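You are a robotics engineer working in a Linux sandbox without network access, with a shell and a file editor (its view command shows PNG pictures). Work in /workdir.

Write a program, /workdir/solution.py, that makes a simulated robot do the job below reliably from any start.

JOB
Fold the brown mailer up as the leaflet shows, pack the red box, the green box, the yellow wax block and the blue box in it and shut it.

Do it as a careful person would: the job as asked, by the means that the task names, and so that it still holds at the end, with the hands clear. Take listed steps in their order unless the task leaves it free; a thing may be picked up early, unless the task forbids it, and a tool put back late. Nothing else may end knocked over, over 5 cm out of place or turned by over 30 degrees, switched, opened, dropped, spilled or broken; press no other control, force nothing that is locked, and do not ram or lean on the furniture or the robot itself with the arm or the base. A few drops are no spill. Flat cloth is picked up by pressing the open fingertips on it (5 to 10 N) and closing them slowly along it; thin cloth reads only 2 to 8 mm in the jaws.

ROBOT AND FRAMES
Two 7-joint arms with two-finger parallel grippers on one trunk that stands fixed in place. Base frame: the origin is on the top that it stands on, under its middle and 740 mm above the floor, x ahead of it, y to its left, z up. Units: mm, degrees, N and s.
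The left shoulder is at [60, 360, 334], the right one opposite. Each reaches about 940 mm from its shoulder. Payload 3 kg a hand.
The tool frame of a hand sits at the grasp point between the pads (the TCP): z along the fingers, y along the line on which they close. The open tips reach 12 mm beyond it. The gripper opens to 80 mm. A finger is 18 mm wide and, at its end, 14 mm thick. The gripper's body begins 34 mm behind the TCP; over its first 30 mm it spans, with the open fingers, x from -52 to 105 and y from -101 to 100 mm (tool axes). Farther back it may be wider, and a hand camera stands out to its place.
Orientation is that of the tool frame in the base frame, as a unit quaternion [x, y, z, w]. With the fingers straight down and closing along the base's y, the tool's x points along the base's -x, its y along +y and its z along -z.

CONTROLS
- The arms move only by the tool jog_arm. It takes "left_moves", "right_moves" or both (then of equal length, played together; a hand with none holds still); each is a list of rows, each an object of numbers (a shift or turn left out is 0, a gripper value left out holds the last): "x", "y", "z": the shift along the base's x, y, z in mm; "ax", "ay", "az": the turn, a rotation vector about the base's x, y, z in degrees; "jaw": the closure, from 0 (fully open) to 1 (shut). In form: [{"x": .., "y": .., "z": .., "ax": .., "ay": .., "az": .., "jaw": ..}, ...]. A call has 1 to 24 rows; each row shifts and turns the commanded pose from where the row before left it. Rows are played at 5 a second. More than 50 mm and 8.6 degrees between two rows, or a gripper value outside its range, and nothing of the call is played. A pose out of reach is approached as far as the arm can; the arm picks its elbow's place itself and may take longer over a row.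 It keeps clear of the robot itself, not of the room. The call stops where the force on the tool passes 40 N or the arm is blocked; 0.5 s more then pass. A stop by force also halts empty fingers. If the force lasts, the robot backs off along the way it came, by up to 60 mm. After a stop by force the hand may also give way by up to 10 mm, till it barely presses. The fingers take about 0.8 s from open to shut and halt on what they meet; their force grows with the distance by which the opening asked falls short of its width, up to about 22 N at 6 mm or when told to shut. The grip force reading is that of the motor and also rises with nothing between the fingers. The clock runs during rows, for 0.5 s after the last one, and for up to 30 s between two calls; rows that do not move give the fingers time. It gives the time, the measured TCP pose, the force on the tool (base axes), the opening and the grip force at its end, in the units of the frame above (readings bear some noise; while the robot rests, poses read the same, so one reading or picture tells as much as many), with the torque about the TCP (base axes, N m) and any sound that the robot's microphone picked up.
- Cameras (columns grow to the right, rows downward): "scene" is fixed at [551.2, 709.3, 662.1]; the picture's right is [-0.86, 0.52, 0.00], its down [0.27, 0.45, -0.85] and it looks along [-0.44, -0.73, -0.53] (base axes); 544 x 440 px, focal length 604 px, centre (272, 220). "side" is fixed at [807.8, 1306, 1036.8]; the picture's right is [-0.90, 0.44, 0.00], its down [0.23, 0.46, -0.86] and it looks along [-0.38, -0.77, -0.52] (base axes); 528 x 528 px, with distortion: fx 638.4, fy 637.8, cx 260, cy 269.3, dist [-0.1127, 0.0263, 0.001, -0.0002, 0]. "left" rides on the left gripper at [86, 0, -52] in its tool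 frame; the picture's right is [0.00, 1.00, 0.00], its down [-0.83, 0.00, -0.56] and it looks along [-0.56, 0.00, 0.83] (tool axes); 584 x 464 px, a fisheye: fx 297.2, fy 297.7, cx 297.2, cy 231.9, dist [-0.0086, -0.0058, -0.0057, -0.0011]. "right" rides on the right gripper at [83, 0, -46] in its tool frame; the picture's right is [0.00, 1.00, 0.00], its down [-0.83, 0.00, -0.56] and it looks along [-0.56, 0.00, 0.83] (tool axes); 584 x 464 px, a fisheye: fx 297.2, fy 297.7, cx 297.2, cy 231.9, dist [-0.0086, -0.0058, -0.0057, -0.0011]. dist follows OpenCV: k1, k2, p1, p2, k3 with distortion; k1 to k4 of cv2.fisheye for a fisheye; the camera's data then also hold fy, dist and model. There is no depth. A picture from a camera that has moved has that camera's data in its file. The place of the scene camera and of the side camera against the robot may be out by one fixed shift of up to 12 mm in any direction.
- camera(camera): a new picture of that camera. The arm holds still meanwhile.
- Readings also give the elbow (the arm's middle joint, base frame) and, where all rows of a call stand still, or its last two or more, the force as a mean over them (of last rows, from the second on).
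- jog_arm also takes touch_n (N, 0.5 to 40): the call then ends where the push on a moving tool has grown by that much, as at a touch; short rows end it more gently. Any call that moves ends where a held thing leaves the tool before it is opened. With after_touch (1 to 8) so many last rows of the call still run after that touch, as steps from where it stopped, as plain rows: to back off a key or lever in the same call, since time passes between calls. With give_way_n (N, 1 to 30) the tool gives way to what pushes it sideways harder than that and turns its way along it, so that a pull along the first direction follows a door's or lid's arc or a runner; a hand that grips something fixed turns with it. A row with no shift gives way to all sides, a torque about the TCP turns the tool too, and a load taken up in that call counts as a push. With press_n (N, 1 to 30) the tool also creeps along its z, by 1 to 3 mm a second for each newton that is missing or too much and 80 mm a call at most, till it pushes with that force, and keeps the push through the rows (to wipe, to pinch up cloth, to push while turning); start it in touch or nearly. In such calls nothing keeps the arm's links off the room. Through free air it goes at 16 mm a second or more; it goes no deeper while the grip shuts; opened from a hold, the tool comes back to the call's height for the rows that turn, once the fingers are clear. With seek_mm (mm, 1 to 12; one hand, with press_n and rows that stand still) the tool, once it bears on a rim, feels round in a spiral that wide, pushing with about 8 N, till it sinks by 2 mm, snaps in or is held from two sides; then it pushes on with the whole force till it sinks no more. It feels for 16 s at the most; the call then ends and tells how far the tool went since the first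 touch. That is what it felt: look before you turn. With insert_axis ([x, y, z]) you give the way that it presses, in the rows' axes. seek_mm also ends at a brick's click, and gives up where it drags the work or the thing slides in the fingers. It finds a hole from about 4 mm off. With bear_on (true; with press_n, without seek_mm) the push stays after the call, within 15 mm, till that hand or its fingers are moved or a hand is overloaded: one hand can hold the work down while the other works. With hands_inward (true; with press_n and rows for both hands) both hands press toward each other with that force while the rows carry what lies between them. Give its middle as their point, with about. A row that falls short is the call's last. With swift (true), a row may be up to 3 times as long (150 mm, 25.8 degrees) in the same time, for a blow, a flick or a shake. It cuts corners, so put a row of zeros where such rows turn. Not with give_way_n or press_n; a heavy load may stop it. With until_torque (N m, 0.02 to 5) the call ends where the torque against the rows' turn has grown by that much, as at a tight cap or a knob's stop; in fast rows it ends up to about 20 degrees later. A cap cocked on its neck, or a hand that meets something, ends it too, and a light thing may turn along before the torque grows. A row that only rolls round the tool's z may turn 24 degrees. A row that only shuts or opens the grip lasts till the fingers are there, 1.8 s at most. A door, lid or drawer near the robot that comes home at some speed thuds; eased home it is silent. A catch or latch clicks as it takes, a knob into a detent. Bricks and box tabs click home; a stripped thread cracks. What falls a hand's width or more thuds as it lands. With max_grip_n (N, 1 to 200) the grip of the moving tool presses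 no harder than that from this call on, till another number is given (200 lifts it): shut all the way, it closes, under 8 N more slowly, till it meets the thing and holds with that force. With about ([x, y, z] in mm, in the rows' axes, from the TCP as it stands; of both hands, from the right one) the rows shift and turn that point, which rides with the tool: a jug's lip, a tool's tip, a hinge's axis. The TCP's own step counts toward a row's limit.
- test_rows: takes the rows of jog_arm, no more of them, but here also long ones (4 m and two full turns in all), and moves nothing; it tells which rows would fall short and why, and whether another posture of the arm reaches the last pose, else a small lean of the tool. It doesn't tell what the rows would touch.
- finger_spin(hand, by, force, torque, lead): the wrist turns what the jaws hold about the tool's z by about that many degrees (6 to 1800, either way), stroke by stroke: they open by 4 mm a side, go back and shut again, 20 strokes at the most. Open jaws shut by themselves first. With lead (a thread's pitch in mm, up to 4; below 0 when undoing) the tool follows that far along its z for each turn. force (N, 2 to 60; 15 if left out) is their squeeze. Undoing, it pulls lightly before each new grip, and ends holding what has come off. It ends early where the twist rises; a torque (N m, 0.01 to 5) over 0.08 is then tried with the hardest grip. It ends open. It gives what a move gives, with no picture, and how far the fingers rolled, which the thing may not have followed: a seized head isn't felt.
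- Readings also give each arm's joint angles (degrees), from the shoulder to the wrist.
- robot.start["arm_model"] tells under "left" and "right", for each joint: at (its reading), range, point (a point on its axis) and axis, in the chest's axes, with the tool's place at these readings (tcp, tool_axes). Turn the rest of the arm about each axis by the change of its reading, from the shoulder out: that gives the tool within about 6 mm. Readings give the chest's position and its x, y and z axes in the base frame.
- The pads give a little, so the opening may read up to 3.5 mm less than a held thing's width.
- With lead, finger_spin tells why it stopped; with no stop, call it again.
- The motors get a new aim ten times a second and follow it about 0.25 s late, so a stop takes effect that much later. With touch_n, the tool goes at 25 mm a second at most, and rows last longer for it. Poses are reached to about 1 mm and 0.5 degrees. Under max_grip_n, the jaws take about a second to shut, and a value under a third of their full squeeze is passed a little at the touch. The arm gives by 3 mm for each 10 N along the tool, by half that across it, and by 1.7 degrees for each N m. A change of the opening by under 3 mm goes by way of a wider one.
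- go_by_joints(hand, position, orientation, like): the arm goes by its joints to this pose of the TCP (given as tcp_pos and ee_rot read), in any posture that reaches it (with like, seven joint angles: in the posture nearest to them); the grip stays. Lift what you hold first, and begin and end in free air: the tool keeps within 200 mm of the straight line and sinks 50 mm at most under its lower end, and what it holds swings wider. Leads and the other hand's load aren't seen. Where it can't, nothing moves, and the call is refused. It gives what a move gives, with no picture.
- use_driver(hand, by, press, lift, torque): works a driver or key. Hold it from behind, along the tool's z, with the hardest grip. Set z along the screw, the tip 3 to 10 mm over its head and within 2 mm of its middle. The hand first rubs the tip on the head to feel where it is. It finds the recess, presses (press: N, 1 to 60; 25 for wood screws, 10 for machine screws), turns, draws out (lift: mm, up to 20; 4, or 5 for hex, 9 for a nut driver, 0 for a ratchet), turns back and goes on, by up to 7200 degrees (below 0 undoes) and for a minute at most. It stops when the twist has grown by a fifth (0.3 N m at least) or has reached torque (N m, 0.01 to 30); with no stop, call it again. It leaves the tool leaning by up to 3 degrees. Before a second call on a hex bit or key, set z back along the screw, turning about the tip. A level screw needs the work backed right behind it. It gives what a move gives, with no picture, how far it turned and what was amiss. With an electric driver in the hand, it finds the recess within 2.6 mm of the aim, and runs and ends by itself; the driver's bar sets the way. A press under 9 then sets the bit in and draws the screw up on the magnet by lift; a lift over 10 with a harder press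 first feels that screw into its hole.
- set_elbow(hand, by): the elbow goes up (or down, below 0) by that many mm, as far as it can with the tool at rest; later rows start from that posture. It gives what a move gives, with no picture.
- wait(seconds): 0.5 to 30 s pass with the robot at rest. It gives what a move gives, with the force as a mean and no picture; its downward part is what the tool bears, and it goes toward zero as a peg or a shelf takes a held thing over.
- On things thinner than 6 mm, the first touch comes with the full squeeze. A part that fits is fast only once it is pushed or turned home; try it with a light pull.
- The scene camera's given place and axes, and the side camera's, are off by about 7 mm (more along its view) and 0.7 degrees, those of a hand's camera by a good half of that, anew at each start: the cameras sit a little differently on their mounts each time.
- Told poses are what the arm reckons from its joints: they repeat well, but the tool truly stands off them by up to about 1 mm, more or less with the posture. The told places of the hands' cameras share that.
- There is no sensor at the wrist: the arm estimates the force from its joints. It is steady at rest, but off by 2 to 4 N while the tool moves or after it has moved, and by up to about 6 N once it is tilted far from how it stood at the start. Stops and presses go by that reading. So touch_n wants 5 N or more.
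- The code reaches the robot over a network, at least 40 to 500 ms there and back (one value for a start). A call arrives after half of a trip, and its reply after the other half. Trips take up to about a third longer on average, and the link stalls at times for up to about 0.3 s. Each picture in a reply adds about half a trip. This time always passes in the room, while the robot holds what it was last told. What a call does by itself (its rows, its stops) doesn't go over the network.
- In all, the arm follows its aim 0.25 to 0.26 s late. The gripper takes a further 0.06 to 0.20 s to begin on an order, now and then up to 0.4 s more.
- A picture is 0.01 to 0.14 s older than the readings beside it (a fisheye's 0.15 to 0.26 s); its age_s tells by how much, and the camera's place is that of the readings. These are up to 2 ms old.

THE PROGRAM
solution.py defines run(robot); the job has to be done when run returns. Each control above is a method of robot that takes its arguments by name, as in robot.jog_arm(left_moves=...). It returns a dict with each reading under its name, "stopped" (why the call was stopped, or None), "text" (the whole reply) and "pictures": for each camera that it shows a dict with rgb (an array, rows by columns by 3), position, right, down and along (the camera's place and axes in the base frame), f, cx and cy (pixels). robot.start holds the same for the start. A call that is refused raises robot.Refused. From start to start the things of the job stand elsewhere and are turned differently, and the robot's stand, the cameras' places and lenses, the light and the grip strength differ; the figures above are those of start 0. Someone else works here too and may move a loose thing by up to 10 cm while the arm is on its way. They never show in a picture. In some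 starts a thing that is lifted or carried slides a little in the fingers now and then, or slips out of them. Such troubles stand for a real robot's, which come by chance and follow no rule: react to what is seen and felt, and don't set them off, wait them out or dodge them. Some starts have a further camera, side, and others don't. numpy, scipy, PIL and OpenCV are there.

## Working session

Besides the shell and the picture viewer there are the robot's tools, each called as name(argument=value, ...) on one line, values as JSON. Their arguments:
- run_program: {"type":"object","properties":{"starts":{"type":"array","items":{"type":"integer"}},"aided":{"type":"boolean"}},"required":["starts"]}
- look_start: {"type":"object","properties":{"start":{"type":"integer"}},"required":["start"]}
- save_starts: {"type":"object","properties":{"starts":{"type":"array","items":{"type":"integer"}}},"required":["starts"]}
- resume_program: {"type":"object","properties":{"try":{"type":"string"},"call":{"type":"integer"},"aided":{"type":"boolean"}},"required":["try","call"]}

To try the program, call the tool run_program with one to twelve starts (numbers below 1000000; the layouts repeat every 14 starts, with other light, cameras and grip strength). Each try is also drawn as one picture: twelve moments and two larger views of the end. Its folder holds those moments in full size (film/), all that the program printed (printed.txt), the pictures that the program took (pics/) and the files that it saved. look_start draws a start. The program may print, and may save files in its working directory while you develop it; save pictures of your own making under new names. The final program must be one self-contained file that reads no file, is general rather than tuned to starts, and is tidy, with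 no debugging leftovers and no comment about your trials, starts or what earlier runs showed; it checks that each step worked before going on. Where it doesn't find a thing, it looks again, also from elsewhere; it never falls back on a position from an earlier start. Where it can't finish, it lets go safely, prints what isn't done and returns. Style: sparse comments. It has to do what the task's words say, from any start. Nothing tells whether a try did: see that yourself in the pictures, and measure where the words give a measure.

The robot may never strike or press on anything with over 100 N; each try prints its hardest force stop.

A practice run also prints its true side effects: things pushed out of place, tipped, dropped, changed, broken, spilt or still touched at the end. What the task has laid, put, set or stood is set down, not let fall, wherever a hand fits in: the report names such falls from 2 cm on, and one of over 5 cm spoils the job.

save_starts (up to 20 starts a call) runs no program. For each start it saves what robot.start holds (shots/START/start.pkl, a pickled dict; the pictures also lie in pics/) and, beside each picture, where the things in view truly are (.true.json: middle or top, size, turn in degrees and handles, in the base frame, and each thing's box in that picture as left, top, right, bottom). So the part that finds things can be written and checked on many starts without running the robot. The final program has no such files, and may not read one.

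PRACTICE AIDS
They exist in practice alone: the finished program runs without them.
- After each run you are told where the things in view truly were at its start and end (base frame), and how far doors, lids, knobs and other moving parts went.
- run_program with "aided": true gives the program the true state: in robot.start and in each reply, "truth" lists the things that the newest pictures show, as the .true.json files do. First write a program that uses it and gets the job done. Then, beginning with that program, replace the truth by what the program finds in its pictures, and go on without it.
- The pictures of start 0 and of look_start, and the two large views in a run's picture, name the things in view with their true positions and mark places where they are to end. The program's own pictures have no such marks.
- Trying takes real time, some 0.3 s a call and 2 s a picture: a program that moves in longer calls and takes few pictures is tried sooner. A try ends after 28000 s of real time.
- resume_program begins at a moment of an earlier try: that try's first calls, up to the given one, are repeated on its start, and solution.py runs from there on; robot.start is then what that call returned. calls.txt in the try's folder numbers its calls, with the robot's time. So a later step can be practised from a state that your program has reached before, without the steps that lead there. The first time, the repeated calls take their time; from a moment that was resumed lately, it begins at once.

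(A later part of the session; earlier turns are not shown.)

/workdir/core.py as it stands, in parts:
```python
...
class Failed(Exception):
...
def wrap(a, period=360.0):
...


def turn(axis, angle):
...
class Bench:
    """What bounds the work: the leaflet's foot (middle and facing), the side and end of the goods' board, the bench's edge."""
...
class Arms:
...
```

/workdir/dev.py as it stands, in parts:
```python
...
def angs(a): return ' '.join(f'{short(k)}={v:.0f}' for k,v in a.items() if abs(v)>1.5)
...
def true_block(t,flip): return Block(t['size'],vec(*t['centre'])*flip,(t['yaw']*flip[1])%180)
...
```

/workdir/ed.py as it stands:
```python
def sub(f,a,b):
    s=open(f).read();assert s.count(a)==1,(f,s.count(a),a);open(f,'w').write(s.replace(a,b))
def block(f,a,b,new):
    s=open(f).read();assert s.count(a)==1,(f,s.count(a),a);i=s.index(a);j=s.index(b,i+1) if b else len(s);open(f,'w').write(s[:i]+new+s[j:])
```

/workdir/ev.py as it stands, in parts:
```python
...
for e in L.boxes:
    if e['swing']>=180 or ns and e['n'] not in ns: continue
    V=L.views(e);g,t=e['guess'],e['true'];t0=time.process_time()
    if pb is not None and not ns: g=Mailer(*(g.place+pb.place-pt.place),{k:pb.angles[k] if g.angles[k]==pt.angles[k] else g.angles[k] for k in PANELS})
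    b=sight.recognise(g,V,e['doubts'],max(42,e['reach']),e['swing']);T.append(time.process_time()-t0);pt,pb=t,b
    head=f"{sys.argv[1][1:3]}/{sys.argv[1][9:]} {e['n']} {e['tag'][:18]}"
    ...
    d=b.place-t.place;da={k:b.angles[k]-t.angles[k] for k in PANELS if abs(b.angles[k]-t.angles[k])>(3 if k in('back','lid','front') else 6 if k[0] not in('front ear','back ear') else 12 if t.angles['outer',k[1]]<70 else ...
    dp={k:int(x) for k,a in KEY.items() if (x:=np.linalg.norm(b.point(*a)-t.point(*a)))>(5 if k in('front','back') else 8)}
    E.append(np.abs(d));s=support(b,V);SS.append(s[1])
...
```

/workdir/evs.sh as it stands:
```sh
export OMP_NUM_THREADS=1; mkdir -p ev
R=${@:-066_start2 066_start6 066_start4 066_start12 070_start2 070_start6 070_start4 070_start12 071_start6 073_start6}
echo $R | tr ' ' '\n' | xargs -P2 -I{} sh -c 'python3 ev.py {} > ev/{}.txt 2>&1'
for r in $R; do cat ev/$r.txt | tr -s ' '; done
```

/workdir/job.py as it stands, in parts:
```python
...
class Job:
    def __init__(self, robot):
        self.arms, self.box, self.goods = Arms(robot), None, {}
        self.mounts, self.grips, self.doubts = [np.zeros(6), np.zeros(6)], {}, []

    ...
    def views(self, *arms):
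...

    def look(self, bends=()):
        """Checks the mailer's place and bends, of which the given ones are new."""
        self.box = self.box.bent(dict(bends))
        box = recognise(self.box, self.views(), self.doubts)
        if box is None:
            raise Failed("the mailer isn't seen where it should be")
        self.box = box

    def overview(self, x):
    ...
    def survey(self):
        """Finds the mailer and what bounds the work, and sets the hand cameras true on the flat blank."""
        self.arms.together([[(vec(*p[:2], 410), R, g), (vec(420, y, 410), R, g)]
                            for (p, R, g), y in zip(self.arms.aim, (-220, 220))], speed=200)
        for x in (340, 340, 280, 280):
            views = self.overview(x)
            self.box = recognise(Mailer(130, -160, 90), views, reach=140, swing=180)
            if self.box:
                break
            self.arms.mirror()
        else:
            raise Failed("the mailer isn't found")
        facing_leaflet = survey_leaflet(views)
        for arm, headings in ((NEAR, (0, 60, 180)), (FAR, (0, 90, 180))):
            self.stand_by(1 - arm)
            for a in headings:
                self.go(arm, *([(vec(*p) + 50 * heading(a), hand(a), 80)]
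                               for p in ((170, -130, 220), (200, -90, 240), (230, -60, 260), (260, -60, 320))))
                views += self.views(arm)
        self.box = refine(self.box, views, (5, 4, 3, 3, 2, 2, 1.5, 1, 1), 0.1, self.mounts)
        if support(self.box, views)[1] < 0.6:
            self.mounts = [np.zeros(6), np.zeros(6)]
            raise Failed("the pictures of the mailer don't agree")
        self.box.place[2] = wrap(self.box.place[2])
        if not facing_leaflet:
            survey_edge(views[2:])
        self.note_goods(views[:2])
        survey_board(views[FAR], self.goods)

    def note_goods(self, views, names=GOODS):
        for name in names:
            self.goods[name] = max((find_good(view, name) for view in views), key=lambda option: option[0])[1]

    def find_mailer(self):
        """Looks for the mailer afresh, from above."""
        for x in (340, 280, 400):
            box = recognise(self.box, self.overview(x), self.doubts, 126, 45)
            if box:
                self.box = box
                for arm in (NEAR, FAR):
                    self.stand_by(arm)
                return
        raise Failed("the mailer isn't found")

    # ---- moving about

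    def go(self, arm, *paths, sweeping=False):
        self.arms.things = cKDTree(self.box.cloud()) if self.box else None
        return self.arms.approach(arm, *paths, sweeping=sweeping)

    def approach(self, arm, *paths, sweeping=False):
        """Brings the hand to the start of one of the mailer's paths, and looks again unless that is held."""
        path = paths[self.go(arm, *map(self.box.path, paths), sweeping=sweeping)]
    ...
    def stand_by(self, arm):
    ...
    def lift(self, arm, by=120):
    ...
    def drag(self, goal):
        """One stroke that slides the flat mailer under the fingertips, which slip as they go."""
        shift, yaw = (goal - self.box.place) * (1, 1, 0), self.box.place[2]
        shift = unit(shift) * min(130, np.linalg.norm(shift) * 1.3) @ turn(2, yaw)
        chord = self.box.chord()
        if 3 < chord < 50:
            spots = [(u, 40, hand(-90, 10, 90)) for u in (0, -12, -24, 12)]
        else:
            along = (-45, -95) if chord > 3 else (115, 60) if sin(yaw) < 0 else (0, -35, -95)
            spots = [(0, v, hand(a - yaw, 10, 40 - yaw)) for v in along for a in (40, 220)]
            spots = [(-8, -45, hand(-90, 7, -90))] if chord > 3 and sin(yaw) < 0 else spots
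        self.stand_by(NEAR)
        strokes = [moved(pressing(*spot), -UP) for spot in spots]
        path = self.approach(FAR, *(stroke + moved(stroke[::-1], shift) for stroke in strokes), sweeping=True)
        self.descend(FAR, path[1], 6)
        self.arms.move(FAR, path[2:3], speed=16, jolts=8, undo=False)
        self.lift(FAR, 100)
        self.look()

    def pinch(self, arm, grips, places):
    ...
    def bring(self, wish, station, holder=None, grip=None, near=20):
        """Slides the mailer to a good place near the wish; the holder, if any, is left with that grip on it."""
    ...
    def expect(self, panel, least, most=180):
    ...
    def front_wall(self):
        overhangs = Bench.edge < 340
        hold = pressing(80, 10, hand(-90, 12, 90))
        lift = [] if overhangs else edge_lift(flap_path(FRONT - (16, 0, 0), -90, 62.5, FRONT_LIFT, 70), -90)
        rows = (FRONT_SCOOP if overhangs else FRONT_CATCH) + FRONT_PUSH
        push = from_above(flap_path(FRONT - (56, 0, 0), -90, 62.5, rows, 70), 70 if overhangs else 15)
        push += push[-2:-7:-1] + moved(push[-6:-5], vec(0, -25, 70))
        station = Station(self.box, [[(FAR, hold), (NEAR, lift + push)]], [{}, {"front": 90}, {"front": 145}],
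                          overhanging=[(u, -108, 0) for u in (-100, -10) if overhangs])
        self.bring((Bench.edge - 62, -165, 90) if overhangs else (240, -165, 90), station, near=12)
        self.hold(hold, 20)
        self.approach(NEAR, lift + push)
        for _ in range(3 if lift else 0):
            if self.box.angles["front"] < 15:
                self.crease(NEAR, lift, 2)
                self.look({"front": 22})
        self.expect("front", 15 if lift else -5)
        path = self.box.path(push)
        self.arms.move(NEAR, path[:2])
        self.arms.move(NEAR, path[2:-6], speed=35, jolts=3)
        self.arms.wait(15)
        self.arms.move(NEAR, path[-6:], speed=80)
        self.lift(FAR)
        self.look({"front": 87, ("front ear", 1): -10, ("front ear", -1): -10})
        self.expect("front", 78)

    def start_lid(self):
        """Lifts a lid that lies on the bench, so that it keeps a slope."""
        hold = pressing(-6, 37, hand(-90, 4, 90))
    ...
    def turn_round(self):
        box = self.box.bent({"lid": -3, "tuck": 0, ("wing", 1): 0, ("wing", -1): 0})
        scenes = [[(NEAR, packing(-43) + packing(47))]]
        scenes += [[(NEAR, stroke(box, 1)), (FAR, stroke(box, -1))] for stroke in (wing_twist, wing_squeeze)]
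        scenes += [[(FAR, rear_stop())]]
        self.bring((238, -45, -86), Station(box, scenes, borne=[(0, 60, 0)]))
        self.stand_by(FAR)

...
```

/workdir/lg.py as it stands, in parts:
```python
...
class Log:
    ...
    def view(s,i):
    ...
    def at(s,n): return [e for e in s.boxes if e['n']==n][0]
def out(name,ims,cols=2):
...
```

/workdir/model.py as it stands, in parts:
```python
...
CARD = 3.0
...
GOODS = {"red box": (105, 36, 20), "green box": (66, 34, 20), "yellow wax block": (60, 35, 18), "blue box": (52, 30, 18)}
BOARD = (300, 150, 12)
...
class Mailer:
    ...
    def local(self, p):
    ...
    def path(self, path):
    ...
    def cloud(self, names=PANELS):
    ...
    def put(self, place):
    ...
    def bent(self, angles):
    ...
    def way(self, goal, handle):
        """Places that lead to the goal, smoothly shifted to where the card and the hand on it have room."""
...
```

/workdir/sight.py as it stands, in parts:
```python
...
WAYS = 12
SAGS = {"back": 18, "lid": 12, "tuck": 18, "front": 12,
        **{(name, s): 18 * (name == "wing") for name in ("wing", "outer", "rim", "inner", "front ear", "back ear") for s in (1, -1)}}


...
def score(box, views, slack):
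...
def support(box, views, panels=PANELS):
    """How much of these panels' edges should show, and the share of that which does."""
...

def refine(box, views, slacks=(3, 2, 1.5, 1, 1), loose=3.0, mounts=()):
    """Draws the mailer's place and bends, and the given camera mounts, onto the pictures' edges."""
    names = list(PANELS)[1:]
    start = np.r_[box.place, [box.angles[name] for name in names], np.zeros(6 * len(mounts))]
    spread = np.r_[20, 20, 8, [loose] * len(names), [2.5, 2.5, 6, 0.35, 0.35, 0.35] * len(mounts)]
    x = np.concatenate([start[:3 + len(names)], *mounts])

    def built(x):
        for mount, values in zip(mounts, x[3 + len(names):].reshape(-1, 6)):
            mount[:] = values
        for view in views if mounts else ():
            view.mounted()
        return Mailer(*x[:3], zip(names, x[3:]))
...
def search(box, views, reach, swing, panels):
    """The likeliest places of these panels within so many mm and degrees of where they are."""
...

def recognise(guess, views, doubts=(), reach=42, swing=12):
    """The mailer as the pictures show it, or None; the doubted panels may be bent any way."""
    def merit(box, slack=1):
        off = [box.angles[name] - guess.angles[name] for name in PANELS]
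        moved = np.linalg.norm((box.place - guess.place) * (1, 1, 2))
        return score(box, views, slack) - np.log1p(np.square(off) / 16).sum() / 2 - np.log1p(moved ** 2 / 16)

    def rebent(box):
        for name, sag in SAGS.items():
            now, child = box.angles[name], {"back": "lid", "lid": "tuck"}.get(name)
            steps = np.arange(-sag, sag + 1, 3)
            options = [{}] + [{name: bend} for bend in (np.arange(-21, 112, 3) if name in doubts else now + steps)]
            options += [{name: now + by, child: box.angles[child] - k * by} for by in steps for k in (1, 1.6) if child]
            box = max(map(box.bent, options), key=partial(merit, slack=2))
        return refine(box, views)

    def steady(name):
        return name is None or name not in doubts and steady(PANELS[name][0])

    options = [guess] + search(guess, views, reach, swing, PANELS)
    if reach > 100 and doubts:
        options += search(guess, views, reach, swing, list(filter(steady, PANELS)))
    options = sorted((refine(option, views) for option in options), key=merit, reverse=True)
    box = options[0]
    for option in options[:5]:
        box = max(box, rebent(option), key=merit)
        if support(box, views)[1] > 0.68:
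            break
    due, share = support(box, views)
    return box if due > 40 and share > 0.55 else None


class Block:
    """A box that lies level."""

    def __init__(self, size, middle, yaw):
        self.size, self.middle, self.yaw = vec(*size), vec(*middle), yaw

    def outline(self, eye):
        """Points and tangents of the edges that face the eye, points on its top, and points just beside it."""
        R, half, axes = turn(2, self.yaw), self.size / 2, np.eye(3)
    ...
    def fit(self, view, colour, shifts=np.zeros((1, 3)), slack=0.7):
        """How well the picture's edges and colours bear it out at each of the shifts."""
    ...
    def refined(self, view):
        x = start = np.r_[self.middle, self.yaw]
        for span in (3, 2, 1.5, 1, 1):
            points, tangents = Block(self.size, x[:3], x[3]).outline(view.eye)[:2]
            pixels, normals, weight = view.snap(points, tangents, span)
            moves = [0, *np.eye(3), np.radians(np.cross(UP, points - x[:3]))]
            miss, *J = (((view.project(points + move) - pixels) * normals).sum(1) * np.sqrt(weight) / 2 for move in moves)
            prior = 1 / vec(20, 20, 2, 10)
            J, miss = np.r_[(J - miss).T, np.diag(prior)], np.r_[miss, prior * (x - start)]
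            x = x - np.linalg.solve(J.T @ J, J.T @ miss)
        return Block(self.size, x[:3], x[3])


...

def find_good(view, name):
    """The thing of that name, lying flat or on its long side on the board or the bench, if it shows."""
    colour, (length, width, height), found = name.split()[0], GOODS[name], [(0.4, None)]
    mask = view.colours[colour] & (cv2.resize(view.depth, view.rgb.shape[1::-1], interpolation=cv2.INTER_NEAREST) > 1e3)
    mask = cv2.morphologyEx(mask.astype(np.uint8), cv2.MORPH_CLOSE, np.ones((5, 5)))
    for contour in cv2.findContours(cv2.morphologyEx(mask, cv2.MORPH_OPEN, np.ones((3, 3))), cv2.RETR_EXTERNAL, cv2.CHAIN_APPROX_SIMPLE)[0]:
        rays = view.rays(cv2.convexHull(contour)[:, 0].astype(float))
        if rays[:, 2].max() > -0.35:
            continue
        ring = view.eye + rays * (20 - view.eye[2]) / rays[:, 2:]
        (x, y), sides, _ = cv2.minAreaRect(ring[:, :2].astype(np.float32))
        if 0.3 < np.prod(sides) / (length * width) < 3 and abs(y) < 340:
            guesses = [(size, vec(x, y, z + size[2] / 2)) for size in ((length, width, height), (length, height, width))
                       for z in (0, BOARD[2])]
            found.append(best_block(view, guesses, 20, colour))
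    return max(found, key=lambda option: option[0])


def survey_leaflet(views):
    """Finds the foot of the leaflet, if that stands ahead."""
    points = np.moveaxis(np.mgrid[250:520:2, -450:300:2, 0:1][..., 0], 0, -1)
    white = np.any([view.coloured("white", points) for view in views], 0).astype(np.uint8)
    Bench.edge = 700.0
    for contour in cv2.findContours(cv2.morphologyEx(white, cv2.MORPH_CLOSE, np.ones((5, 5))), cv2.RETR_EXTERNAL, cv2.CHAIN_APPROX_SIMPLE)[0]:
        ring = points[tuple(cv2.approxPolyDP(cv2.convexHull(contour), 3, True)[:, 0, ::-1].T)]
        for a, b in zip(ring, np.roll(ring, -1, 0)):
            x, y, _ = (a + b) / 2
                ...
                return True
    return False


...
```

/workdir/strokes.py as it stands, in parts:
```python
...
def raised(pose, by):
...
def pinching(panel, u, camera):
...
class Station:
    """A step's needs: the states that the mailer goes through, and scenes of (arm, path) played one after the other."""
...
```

```bash
cd /workdir; python3 - <<'E'
from ed import *
sub('sight.py','''SAGS = {"back": 18, "lid": 12, "tuck": 18, "front": 12,
        **{(name, s): 18 * (name == "wing") for name in ("wing", "outer", "rim", "inner", "front ear", "back ear") for s in (1, -1)}}
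''','''SAGS = {"front": 12, "back": 18, "lid": 9, "tuck": 15, ("wing", 1): 15, ("wing", -1): 15}
''')
sub('sight.py','''def refine(box, views, slacks=(3, 2, 1.5, 1, 1), loose=3.0, mounts=()):''','''def sag(box, name):
    """How far the panel may have bent unnoticed."""
    return SAGS.get(name, 3) if box.cloud([name])[:, 2].max() > 5 else 0


def refine(box, views, doubts=(), slacks=(3, 2, 1.5, 1, 1), mounts=()):''')
sub('sight.py','''    spread = np.r_[20, 20, 8, [loose] * len(names), [2.5, 2.5, 6, 0.35, 0.35, 0.35] * len(mounts)]''','''    spread = np.r_[20, 20, 8, [3 if name in doubts else 0.05 + sag(box, name) / 12 for name in names],
                   [2.5, 2.5, 6, 0.35, 0.35, 0.35] * len(mounts)]''')
block('sight.py','def recognise(','class Block:','''def recognise(guess, views, doubts=(), reach=42, swing=12):
    """The mailer as the pictures show it, or None; the doubted panels may be bent any way."""
    def merit(box, slack=1):
        off = [(box.angles[name] - guess.angles[name]) / (7 if name in doubts else 2.5) for name in PANELS]
        return score(box, views, slack) - np.log1p(np.square(off + [np.linalg.norm((box.place - guess.place) / (4, 4, 2))])).sum()

    def rebent(box):
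        for name in (name for name in PANELS if name in doubts or sag(guess, name) > 3):
            now, child = box.angles[name], {"back": "lid", "lid": "tuck"}.get(name)
            steps = np.arange(-SAGS.get(name, 0), SAGS.get(name, 0) + 1, 3)
            bends = np.arange(0 if PANELS[name][0] == "floor" else -18, 106, 3) if name in doubts else now + steps
            options = [{}] + [{name: bend} for bend in bends]
            options += [{name: now + by, child: box.angles[child] - k * by} for by in steps for k in (1, 1.6) if child]
            box = max(map(box.bent, options), key=partial(merit, slack=2))
        return refine(box, views, doubts)

    def steady(name):
        return name is None or name not in (*doubts, "lid") and steady(PANELS[name][0])

    options = [guess] + search(guess, views, reach, swing, PANELS)
    if reach > 100 and any(guess.angles.values()):
        options += search(guess, views, reach, swing, list(filter(steady, PANELS)))
    options = sorted((refine(option, views, doubts) for option in options), key=merit, reverse=True)
    box = options[0]
    while options:
        box = max(box, rebent(options[0]), key=merit)
        due, share = support(box, views)
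        options = [option for option in options if np.abs(option.place - options[0].place).max() > 4 and share < 0.7]
    return box if due > 40 and share > 0.58 else None


''')
sub('job.py','''refine(self.box, views, (5, 4, 3, 3, 2, 2, 1.5, 1, 1), 0.1, self.mounts)''','''refine(self.box, views, (), (5, 4, 3, 3, 2, 2, 1.5, 1, 1), self.mounts)''')
sub('job.py','''        self.box = self.box.bent(dict(bends))
        box = recognise(self.box, self.views(), self.doubts)
''','''        self.box, views = self.box.bent(dict(bends)), self.views()
        box = recognise(self.box, views, list(bends)) or recognise(self.box, views, list(bends), 126, 45)
''')
sub('job.py','''        self.lift(FAR, 100)
        self.look()''','''        self.lift(FAR, 100)
        self.box = self.box.put(self.box.place + 0.7 * turn(2, yaw) @ shift)
        self.look()''')
sub('ev.py','''b=sight.recognise(g,V,e['doubts'],max(42,e['reach']),e['swing']);''','''D=e['doubts'] if e['reach']>100 or sys.argv[1]>'074' else [k for k in PANELS if pt and e['guess'].angles[k]!=pt.angles[k]];g=g.bent({'back':75,'lid':-4,'tuck':-8}) if e['tag']=='back_wall' else g;g=g.put(t.place+(9,9,2)) if e['tag'][:4]=='drag' else g;D+=['tuck']*(e['tag']=='back_wall')
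    b=sight.recognise(g,V,D,max(42,e['reach']),e['swing']);''')
sub('ev.py',"    if e['swing']>=180 or","    if e['n']>{'070_start6':300,'070_start4':240,'070_start12':240,'066_start2':285}.get(sys.argv[1],999) or e['swing']>=180 or")
sub('ev.py',"else 8)}","else 10 if k[:2]!='in' else 15)}")
E
(timeout 560 ./evs.sh 066_start6 070_start2 066_start2 070_start6 066_start12 070_start4 071_start6 073_start6) | sed 's/approach/ap/; s/pinch.steer.brin.*\[/pin [/'
```

```text
66/6 110 back_wall [-0. 0.1 0.3] back=9 lid=-13 back:9 565 0.76 
66/6 270 first_roll [-0.4 0.6 -0.4] back=15 back:15 lid:47 tuck:63 w+:36 w-:34 567 0.69 
66/6 503 find_mailer [-26. -3.3 -0.2] front=-5 lid=-11 tuck=10 wing+=-12 wing-=-13 front:32 back:26 in+:26 in-:25 306 0.58 
66/6 521 find_mailer [2.2 0.6 0.1] back=9 lid=-12 back:7 326 0.72 
066_start6 47 time 1.8 max 14.8 median err [0.5 0.8 0.2] [1.4 1.7 0.5] support [0.58, 0.7, 0.77]
70/2 125 back_wall [0. 0.1 0. ] back=-5 lid=5 back:5 602 0.77 
70/2 164 ears [-0.1 0.9 0.2] back=-5 lid=4 back:5 390 0.75 
70/2 175 ears [-0.1 0.2 0.1] back=-5 back:5 lid:14 tuck:14 375 0.75 
70/2 236 ears [ 0.1 -0.4 -0.8] back=6 lid=-8 back:6 429 0.75 
70/2 262 side_wall [ 0.3 0.1 -0.2] tuck:10 442 0.72 
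70/2 284 first_roll [-0.6 -1.6 0.1] back=13 back:13 lid:45 tuck:60 w+:31 w-:30 585 0.69 
70/2 295 check_roll/first_r [ 0.1 -0.3 0.3] back=-5 lid=8 tuck=-6 back:5 483 0.75 
70/2 574 find_mailer [-0.1 -0.2 -0.1] back=14 lid=-23 tuck=10 wing+=-10 wing-=-13 back:15 w+:13 w-:14 338 0.7 
70/2 593 find_mailer [ 2.2 1.1 -0.2] back=10 lid=-14 tuck=6 rim+=-7 inner+=7 rim-=-7 inner-=6 back:8 313 0.68 
070_start2 53 time 2.0 max 15.4 median err [0.4 0.4 0.3] [1.5 1.1 0.5] support [0.61, 0.68, 0.76]
66/2 124 back_wall [ 0.1 0.1 -0.2] back=-5 lid=3 tuck=6 back:5 601 0.8 
66/2 146 unpin [ 3.6 -1.5 -1. ] front=4 297 0.72 
66/2 241 ears [ 0.2 -0.8 -0.4] front=3 back=-6 wing-=-40 back:6 lid:16 tuck:21 w-:50 497 0.71 
66/2 261 side_wall [ 0.8 -0.5 -0.3] wing-=-34 w-:31 444 0.74 
66/2 268 steer/bring/presen [ 0. -0.6 -0.7] wing-=-22 w-:23 349 0.75 
066_start2 27 time 1.2 max 2.6 median err [0.5 0.5 0.3] [1.4 1.1 0.5] support [0.65, 0.71, 0.77]
70/6 165 ears [-0.1 0.8 -0.2] lid=-4 tuck:10 415 0.81 
70/6 271 unpinch/first_roll [-0.2 0.9 -0.3] rim-=14 inner-=-14 452 0.79 
70/6 279 ap/first_rol [-0.5 -0.6 0.2] rim-=14 inner-=-13 564 0.84 
70/6 284 first_roll [-1. -0. -0.3] back=23 rim-=14 inner-=-13 back:23 lid:72 tuck:94 w+:52 w-:52 584 0.73 
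70/6 299 check_roll/first_r [-0.3 0.2 -0.4] outer-=42 rim-=48 inner-=32 in-:77 546 0.66 
070_start6 28 time 1.2 max 2.8 median err [0.4 0.7 0.3] [1.1 1.3 0.6] support [0.66, 0.76, 0.81]
66/12 111 start_lid/back_wal [ 1.3 -0.8 -0.1] wing+=-12 tuck:10 266 0.7 
66/12 226 back_wall [-1.6 -1.5 -0.2] lid=25 lid:44 tuck:66 w+:26 w-:26 458 0.73 
66/12 235 pin [354.61, 0.81] tilt 0
066_start12 19 time 2.1 max 8.4 median err [0.8 1.3 0.3] [1.7 1.7 0.3] support [0.7, 0.75, 0.8]
70/4 126 ap/drag/brin [-2.5 1.5 0.1] 338 0.73 
70/4 138 drag/bring/back_wa [-2.5 0.7 -0.6] 399 0.77 
70/4 164 back_wall [-2.5 1.6 -0.5] 507 0.76 
70/4 240 pin [-2.7 -0.3 -0. ] 397 0.86 
070_start4 23 time 1.1 max 1.5 median err [1.5 1. 0.2] [2.5 1.6 0.6] support [0.71, 0.72, 0.78]
71/6 569 bend_lid [ 2.3 0.9 -0.1] front=-6 rim+=-18 inner+=18 rim-=-11 wing-=-50 w-:46 351 0.76 
71/6 575 ap/shut [ 1.1 0.7 -0.2] front=-6 rim+=-18 inner+=18 rim-=-11 wing-=-59 w-:53 319 0.79 
71/6 604 shut [-1.5 -0.4 0.2] front=6 rim+=-18 inner+=18 rim-=-10 front:5 341 0.83 
71/6 615 find_mailer [-0.9 0.7 0.5] front=6 rim+=-18 inner+=18 rim-=-10 front:5 331 0.8 
71/6 626 ap/shut [-1. 0.1 0.3] rim+=-17 inner+=18 rim-=-10 321 0.79 
71/6 655 shut [-0.8 0.6 -0. ] front=10 rim+=-17 inner+=18 rim-=-10 front:9 332 0.84 
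71/6 666 find_mailer [-0.1 1.2 0.1] front=9 rim+=-17 inner+=18 rim-=-10 front:10 332 0.83 
71/6 677 ap/shut [ 0.2 0.6 -0.4] rim+=-17 inner+=19 rim-=-10 323 0.8 
71/6 706 shut [-0.4 0.3 -0.2] front=10 rim+=-17 inner+=19 rim-=-10 front:10 342 0.83 
71/6 717 find_mailer [-0.4 1.4 -0.1] front=10 rim+=-17 inner+=19 rim-=-10 front:10 337 0.85 
71/6 728 ap/shut [-0.4 0.5 -0.1] rim+=-17 inner+=19 rim-=-10 332 0.84 
71/6 757 shut [ 0.4 0.3 -0.3] rim+=-17 inner+=19 rim-=-10 349 0.84 
071_start6 25 time 1.9 max 6.5 median err [0.4 0.6 0.2] [1.4 1.3 0.5] support [0.73, 0.74, 0.79]
73/6 569 bend_lid/_run_code [0.4 0.4 0.3] rim+=-18 inner+=18 rim-=-11 wing-=-52 w-:47 376 0.76 
73/6 577 ap/shut [0.6 0.2 0.1] rim+=-18 inner+=18 rim-=-11 wing-=-52 w-:47 312 0.81 
73/6 584 ap/shut [0.8 0.3 0. ] rim+=-18 inner+=18 rim-=-11 wing-=-52 w-:47 196 0.78 
73/6 612 shut/_run_code [1.4 0.9 0.5] lid=-4 tuck=-13 rim+=-17 inner+=18 wing+=-10 rim-=-10 inner-=9 wing-=-52 tuck:16 w-:48 485 0.81 
073_start6 17 time 1.2 max 1.6 median err [0.8 0.7 0.1] [1.3 1.1 0.3] support [0.72, 0.75, 0.77]
```

```bash
cd /workdir; cat > t.py <<'E'
from lg import *
L=Log('066_start12');print(angs(L.at(226)['true'].angles),angs(L.at(235)['true'].angles))
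L=Log('066_start2');print(angs(L.at(241)['true'].angles))
L=Log('066_start6');print(angs(L.at(110)['true'].angles));e=L.at(503);V=L.views(e);t=e['true'];print(angs(t.angles),t.place,score(t,V,1),score(refine(t,V),V,1),support(refine(t,V),V))
b=sight.recognise(e['guess'],V,e['doubts'],126,45);print(b.place,score(b,V,1))
tray=[n for n in PANELS if n not in('lid','tuck') and n[0]!='wing']
print([o.place for o in search(e['guess'],V,126,45,tray)])
E
python3 t.py; python3 sh.py 066_start6 110 503
```

```text
back=74 lid=-24 back=74 lid=-24
front=86 back=70 tuck=-14 fe+=83 be+=81 outer+=47 fe-=84 be-=77 wing-=42
front=83 back=78 tuck=-14 fe+=-8 be+=-5 fe-=-6
front=86 back=86 lid=6 tuck=49 fe+=90 be+=90 outer+=90 rim+=76 inner+=103 wing+=22 fe-=90 be-=90 outer-=90 rim-=80 inner-=99 wing-=26 [170. -49. -81.] 77.51147546512662 90.38046755131933 (np.float64(309.21958435381816), np.float64(0.8105814546404725))Traceback (most recent call last):
  File "/workdir/t.py", line 5, in <module>
    b=sight.recognise(e['guess'],V,e['doubts'],126,45);print(b.place,score(b,V,1))
                                                             ^^^^^^^
AttributeError: 'NoneType' object has no attribute 'place'
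Traceback (most recent call last):
  File "/workdir/sh.py", line 13, in <module>
    im=draw(v,None if '-n' in sys.argv else b,s);ims.append(im[int(lo[1]*s):int(hi[1]*s),int(lo[0]*s):int(hi[0]*s)])
  File "/workdir/vis.py", line 12, in draw
    P,T,seen=edges(box,view.eye);seen&=view.shows(P);mt,w=view.match(P[seen],T[seen],1)
                                 ^^^^^^^^^^^^^^^^^^^
TypeError: ufunc 'bitwise_and' not supported for the input types, and the inputs could not be safely coerced to any supported types according to the casting rule ''safe''
```

View /workdir/v/s.png

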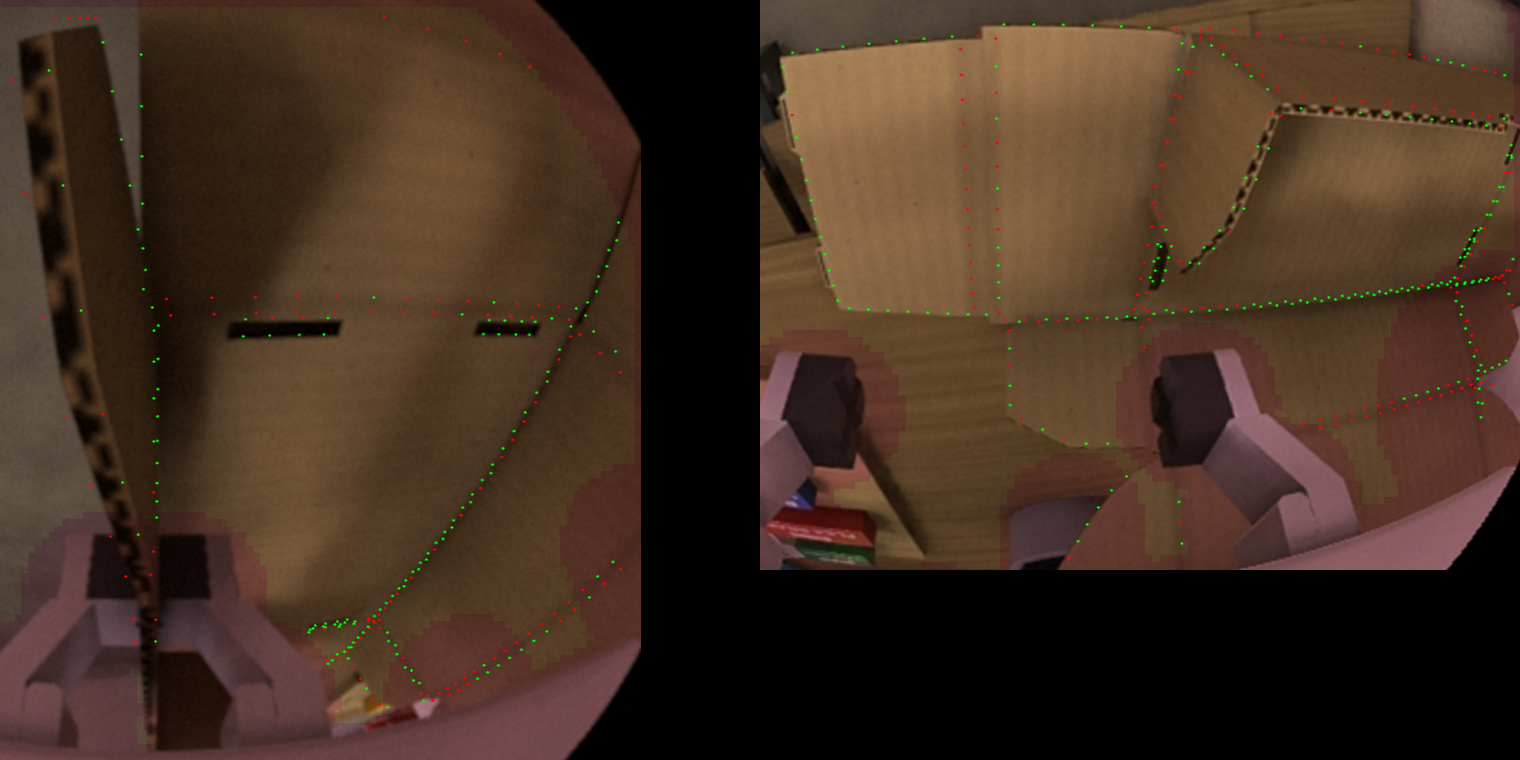

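```bash
cd /workdir; sed -i 's/seen&=view.shows(P);/seen=(seen>.5)\&view.shows(P);/' vis.py; cat > t.py <<'E'
from lg import *
L=Log('066_start6');e=L.at(503);V=L.views(e);t=e['true']
tray=[n for n in PANELS if n not in('lid','tuck') and n[0]!='wing']
for P in (PANELS,tray): print([(o.place,round(score(refine(o,V),V,1))) for o in search(e['guess'],V,126,45,P)])
o=e['guess'].put(t.place);print(score(refine(o,V),V,1),refine(o,V).place,support(o,V,tray))
E
python3 t.py; python3 sh.py 066_start6 110 503
```

```text
[(array([145., -51., -83.]), 44), (array([145., -51., -80.]), 40), (array([145., -58., -77.]), 31), (array([145., -44., -86.]), 17), (array([271.,  19., -89.]), -20)]
[(array([250.,  19., -89.]), -20), (array([250.,  19., -86.]), -18), (array([201.,  82., -83.]), -7), (array([243.,  19., -83.]), -7), (array([250.,  19., -92.]), -31)]
-10.758558785432259 [169.3 -47.9 -81.2] (np.float64(130.99173776586764), np.float64(0.48888142608084717))
```

View /workdir/v/s.png

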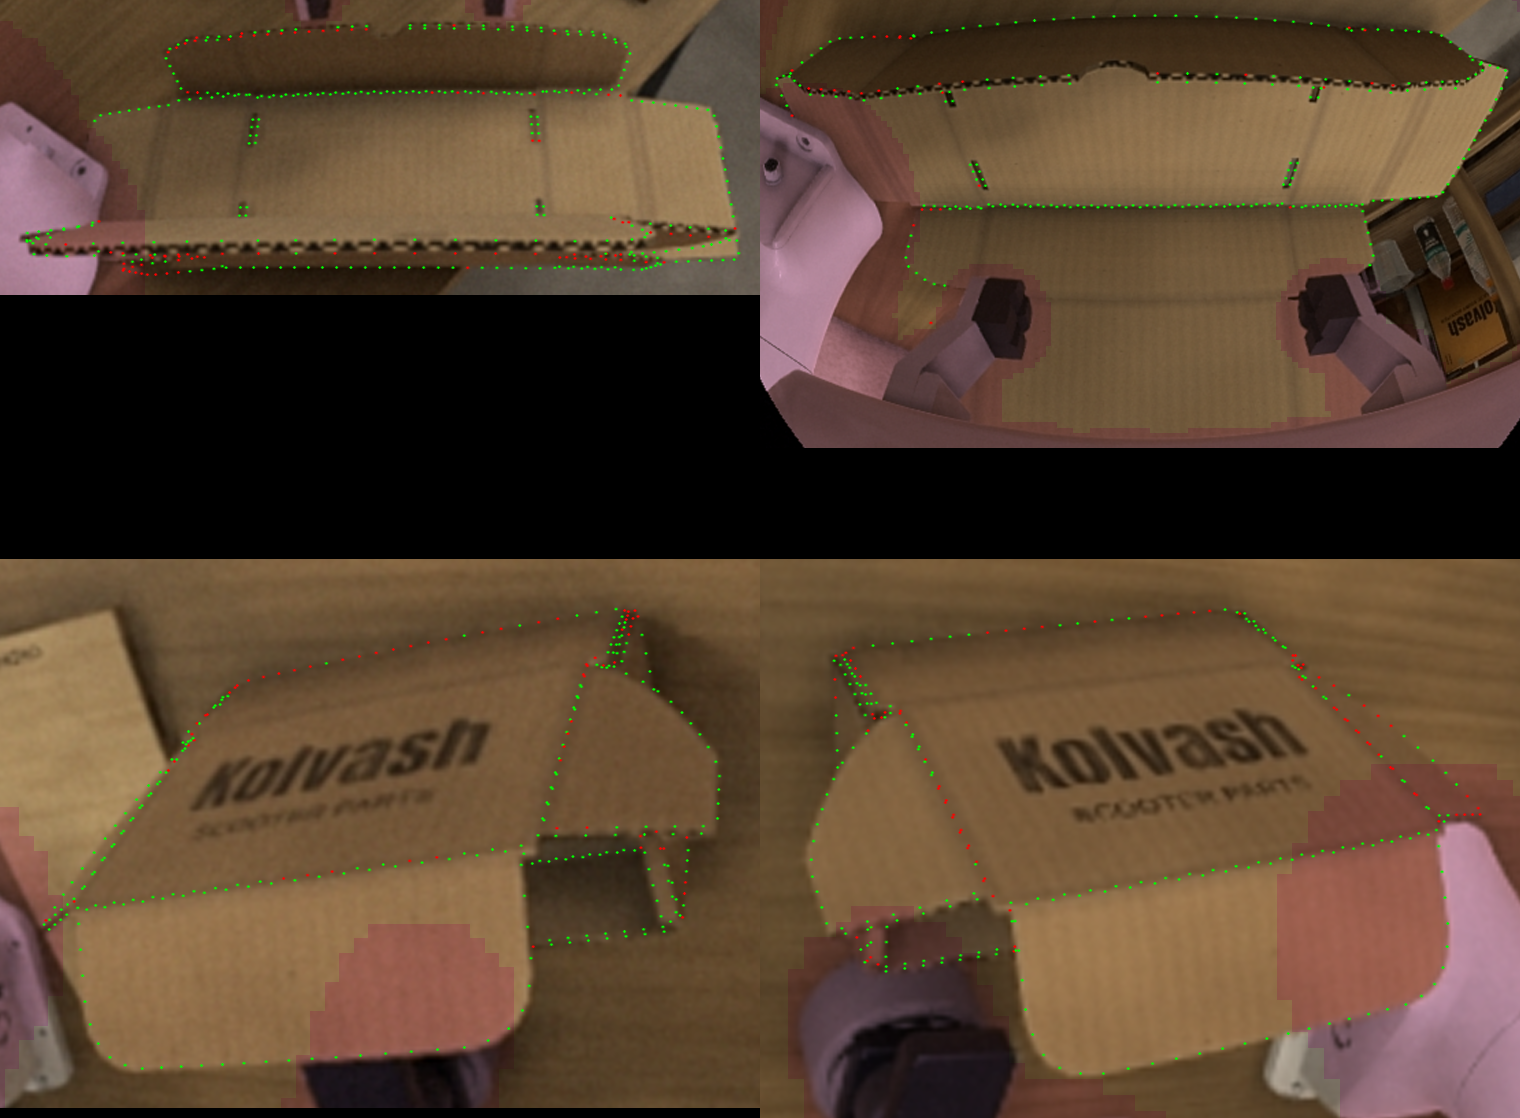

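```bash
cd /workdir; python3 - <<'E'
from ed import *
sub('job.py','''        self.box, views = self.box.bent(dict(bends)), self.views()
        box = recognise(self.box, views, list(bends)) or recognise(self.box, views, list(bends), 126, 45)
''','''        self.box, views, doubts = self.box.bent(dict(bends)), self.views(), [name for name in bends if name in self.doubts]
        box = recognise(self.box, views, doubts) or recognise(self.box, views, doubts, 126, 45)
''')
block('job.py','    def find_mailer','    # ---- moving about','''    def find_mailer(self):
        """Looks for the mailer afresh, from above and from both sides."""
        for x in (340, 280, 400):
            views = self.overview(x)
            for arm in (NEAR, FAR):
                self.stand_by(arm)
            box = recognise(self.box, views + self.views(), self.doubts, 126, 45)
            if box:
                self.box = box
                return
        raise Failed("the mailer isn't found")

''')
sub('job.py','''        self.lift(FAR)
        self.look({"back": 75, "lid": -4, "tuck": -8})
        self.expect("back", 71)''','''        self.lift(FAR)
        was, bends = self.box.place, {"back": 75, "lid": -4, "tuck": -8}
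        self.box = self.box.bent(bends)
        self.go(FAR, *(self.box.path([raised(pinching("front", u, a), 90)]) for u, a in ((40, 0), (-40, 180), (-40, 0), (40, 180))))
        self.look(bends)
        self.expect("back", 72 if np.abs(self.box.place - was).max() > 5 else 67)''')
sub('job.py','''        self.bring((238, -45, -86), Station(box, scenes, borne=[(0, 60, 0)]))
''','''        if self.packing_place is None or np.abs(self.box.place - self.packing_place).max() > 8:
            self.bring((238, -45, -86), Station(box, scenes, borne=[(0, 60, 0)]))
            self.packing_place = self.box.place
''')
sub('job.py','''        self.arms, self.box, self.goods = Arms(robot), None, {}''','''        self.arms, self.box, self.packing_place, self.goods = Arms(robot), None, None, {}''')
sub('sight.py','''            options += [{name: now + by, child: box.angles[child] - k * by} for by in steps for k in (1, 1.6) if child]
            box = max(map(box.bent, options), key=partial(merit, slack=2))''','''            options += [box.bent({name: now + by, child: box.angles[child] - k * by}).put((*box.at(0, ahead * by, 0)[:2], box.place[2]))
                        for by in steps for k, ahead in ((1, 0), (1.6, 0), (1, 2.15 if name == "lid" else 1.1)) if child]
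            box = max(options, key=partial(merit, slack=2))''')
sub('sight.py','''options = [{}] + [{name: bend} for bend in bends]''','''options = [box] + [box.bent({name: bend}) for bend in bends]''')
E
cat > eg.py <<'E'
from lg import *
import sys
for run in sys.argv[1:]:
    L=Log(run)
    for e in L.goods:
        if e['n']<60: continue
        v=L.view(e['view']);t=true_block(e['true'],L.flip);t0=time.time()
        m,b=sight.find_good(v,e['name'],e['box'])
        print(run[1:3]+'/'+run[9:],e['n'],e['name'][:5],t.middle.round(),'tilt',e['true']['tilt'],round(m,2),*([b.middle-t.middle,round(wrap(b.yaw-t.yaw,180),1),'SIDE'*int(b.size[1]<b.size[2])] if b else []),f'{time.time()-t0:.0f}s')
E
sed -i 's/def find_good(view, name):/def find_good(view, name, box):/' sight.py; sed -i 's/find_good(view, name) for/find_good(view, name, self.box) for/' job.py; OMP_NUM_THREADS=1 python3 eg.py 066_start6 070_start2 | tr -s ' '; cat > t.py <<'E'
from lg import *
L=Log('070_start2');G=[e for e in L.goods if e['n']>60]
out('s',[cv2.resize(L.view(e['view']).rgb,None,fx=.85,fy=.85,interpolation=cv2.INTER_AREA) for e in G[:8]]+[cv2.resize(L.views(L.at(378))[0].rgb,None,fx=.85,fy=.85,interpolation=cv2.INTER_AREA)],3)
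E
python3 t.py
```

```text
66/6 357 red b [ 73. 173. 22.] tilt 0 0.87 [ 0.1 2. -1.7] -0.3 1s
66/6 374 red b [230. 12. 13.] tilt 0 0.85 [ 4.9 1.4 -3.8] 0.2 1s
66/6 380 green [ 6. 166. 22.] tilt 0 0.86 [-0.6 1.7 -1.8] 0.4 0s
66/6 397 green [236. -3. 13.] tilt 0 0.88 [ 1.2 1.1 -2.4] 0.1 0s
66/6 403 yello [204. 187. 21.] tilt 0 0.67 [ 0.2 2.8 -2. ] 0.4 0s
66/6 420 yello [239. -39. 12.] tilt 0 0.77 [ 0.3 0.7 -2. ] 0.4 0s
66/6 426 blue [140. 181. 21.] tilt 0 0.74 [-0.5 1.5 -1.4] -0.5 0s
66/6 443 blue [245. -76. 12.] tilt 0 0.76 [ 0.9 0.9 -2.5] 0.5 0s
70/2 369 red b [ 69. 198. 22.] tilt 0 0.88 [ 0.1 2.5 -2.7] -0.4 1s
70/2 386 red b [228. -1. 13.] tilt 0 0.59 [ 1.2 0.8 -2.3] -2.1 1s
70/2 392 green [ 2. 210. 22.] tilt 0 0.88 [ 0.2 2.1 -3.2] -0.5 0s
70/2 409 green [236. -14. 13.] tilt 0 0.85 [ 1.3 0. -2.7] 0.2 0s
70/2 415 yello [199. 175. 21.] tilt 0 0.73 [-0.2 1. -2.4] -0.9 0s
70/2 443 yello [122. 92. 17.] tilt 13 0.47 [-3.9 0.5 -7.4] -0.9 0s
70/2 446 yello [122. 92. 17.] tilt 13 0.71 [-0.2 -2.8 2.6] 0.1 0s
70/2 463 yello [251. -51. 12.] tilt 0 0.66 [ 0.3 -0.3 -2. ] 0.3 0s
70/2 469 blue [135. 187. 21.] tilt 0 0.81 [-0.2 0.1 -1.7] -0.7 0s
70/2 486 blue [252. -87. 12.] tilt 0 0.7 [-0.4 -0.1 -2.5] -0.0 0s
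```

View /workdir/v/s.png

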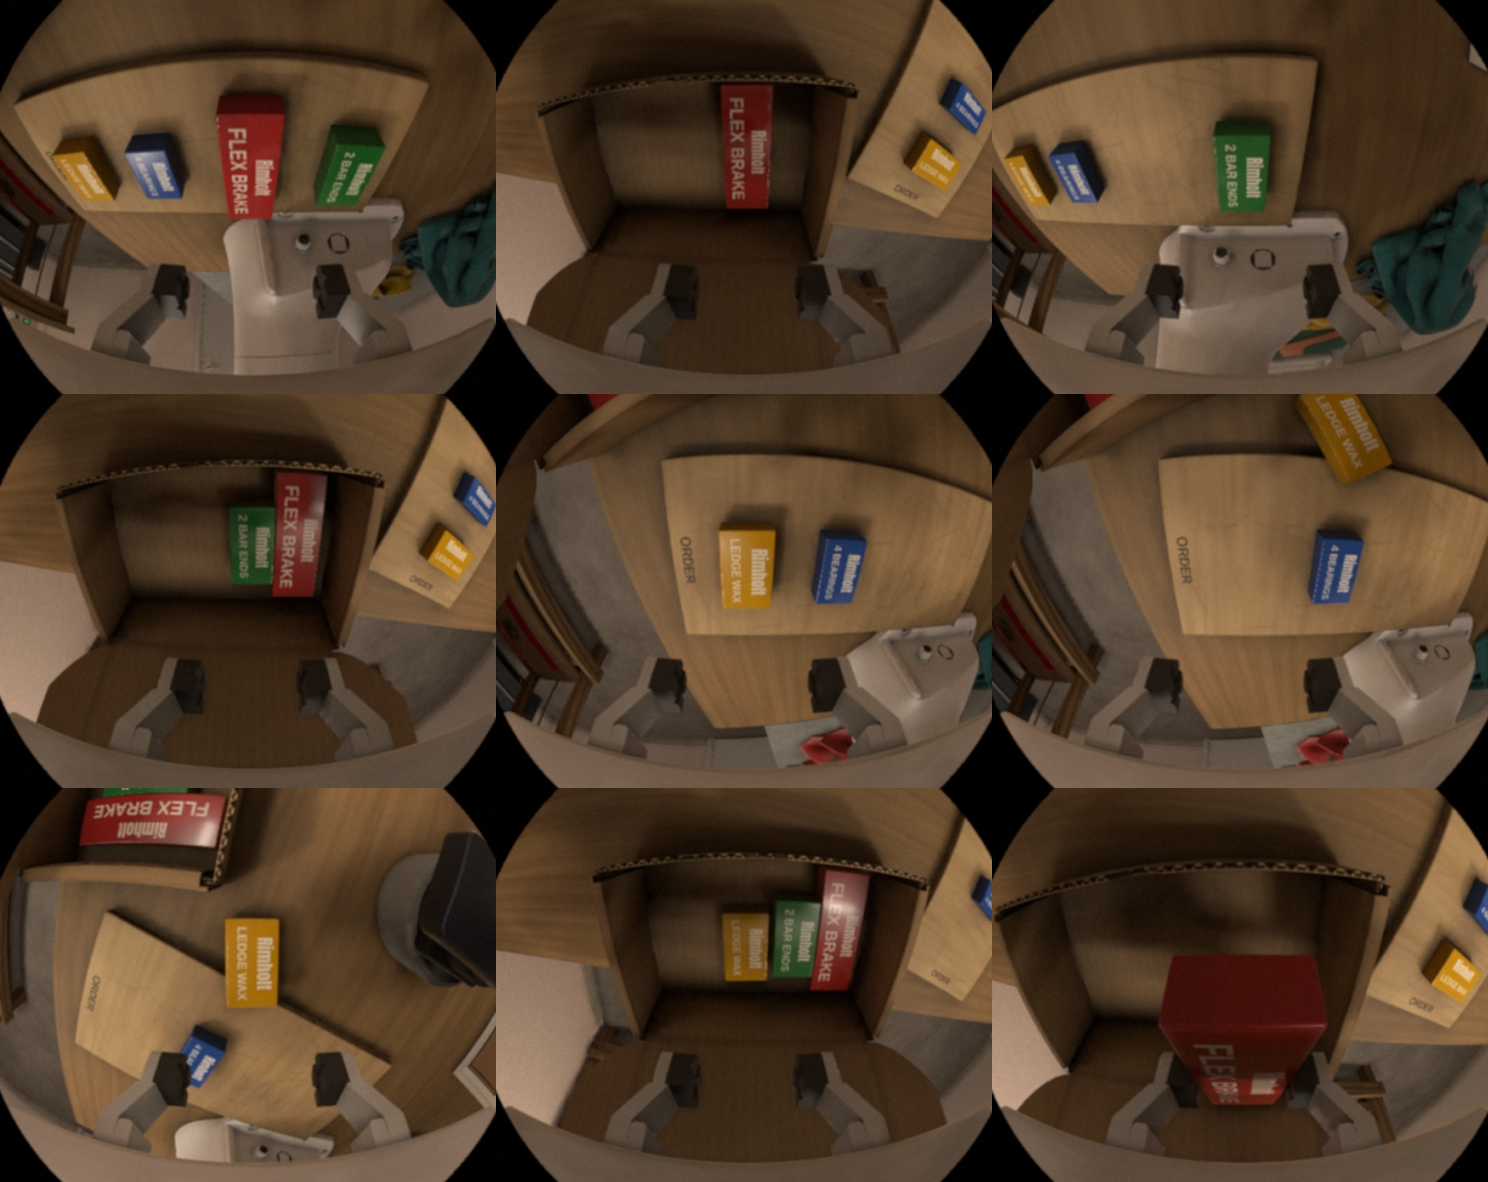

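```bash
cd /workdir; python3 - <<'E'
from ed import *
sub('sight.py','prior = 1 / vec(20, 20, 2, 10)','prior = 1 / vec(20, 20, 0.3, 10)')
sub('sight.py','def find_good(view, name, box):','def find_good(view, name):')
sub('job.py','find_good(view, name, self.box)','find_good(view, name)')
sub('sight.py','and abs(y) < 340:','and abs(y) < 340 and x < Bench.edge:')
sub('sight.py','for z in (0, BOARD[2])]','for z in (CARD / 2, BOARD[2])]')
sub('sight.py','''def survey_leaflet(''','''def slid(view, name, size, p, R):
    """How far the held thing has slid from the middle of the grasp."""
    block = Block(size, p + (1 - size[2] / 2) * UP, np.degrees(np.arctan2(R[1, 0], R[0, 0])))
    shifts = np.mgrid[-20:21, -1:2, -3:11].reshape(3, -1).T @ R.T
    merit = block.fit(view, name.split()[0], shifts, 1)
    return shifts[merit.argmax()] * (merit.max() > 0.4)


def survey_leaflet(''')
sub('eg.py',",e['box'])",")")
E
cat > t.py <<'E'
from lg import *
for run in ('066_start6','070_start2'):
  L=Log(run)
  for e,name in zip([e for e in L.boxes if e['tag']=='approach/pack'],GOODS):
    v=L.views(e)[0];p,R=L.d['pics'][e['views'][0]]['pose'][0];size=vec(*GOODS[name])
    block = Block(size, p + (1 - size[2] / 2) * UP, np.degrees(np.arctan2(R[1, 0], R[0, 0])))
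    s=slid(v,name,size,p,R);g=[g for g in L.goods if g['n']>e['n']][0];print(name,s@R,block.fit(v,name.split()[0],s[None],1),g['box'].local(true_block(g['true'],L.flip).middle))
E
python3 t.py;  OMP_NUM_THREADS=1 python3 eg.py 066_start6 070_start2 | tr -s ' ' | cut -d']' -f2- | tr '\n' '|'
```

```text
red box [-2.  0.  3.] [0.9] [-43.2   2.5  13. ]
green box [-4.  1. -2.] [0.5] [-27.4   5.8  13. ]
yellow wax block [-1. -0.  3.] [0.7] [ 9.6  2.4 12. ]
blue box [-2. -0.  3.] [0.6] [47.   1.9 12. ]
red box [0. 0. 0.] [0.1] [-42.9  -1.6  13. ]
green box [11. -0.  3.] [0.5] [-27.5  -0.2  13. ]
yellow wax block [0. 0. 0.] [0.1] [11.6  8.1 12. ]
blue box [-1.  0.  4.] [0.6] [47.2  2.8 12. ]
 tilt 0 0.86 [ 0.2 1.4 -0.1] -0.3 1s| tilt 0 0.85 [ 4.8 1.5 -1.5] 0.4 1s| tilt 0 0.82 [-0.6 1.3 -0.1] 0.4 0s| tilt 0 0.89 [ 0.8 1. -1.5] 0.2 1s| tilt 0 0.65 [ 0.2 2. -0.1] 0.6 0s| tilt 0 0.78 [ 0.1 0.7 -1.5] 0.5 0s| tilt 0 0.71 [-0.4 0.9 -0. ] -0.3 0s| tilt 0 0.77 [ 0.5 0.9 -1.5] 0.6 0s| tilt 0 0.84 [-0.4 -0.2 -0.2] -0.5 1s| tilt 0 0.81 [ 1.1 -0.1 -1.5] 0.0 1s| tilt 0 0.83 [-0.1 0.4 -0.1] -0.2 0s| tilt 0 0.84 [ 0.9 -0. -1.5] 0.2 0s| tilt 0 0.69 [-0.3 0.3 -0.1] -0.9 0s| tilt 13 0.57 [-2.5 0.6 -6.5] 2.0 0s| tilt 13 0.68 [ 0. -3.1 3.9] -0.0 0s| tilt 0 0.66 [ 0. -0.3 -1.5] 0.3 0s| tilt 0 0.79 [-0.3 -0.6 -0.1] -0.5 0s| tilt 0 0.7 [-0.8 -0.2 -1.5] 0.3 0s|
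```

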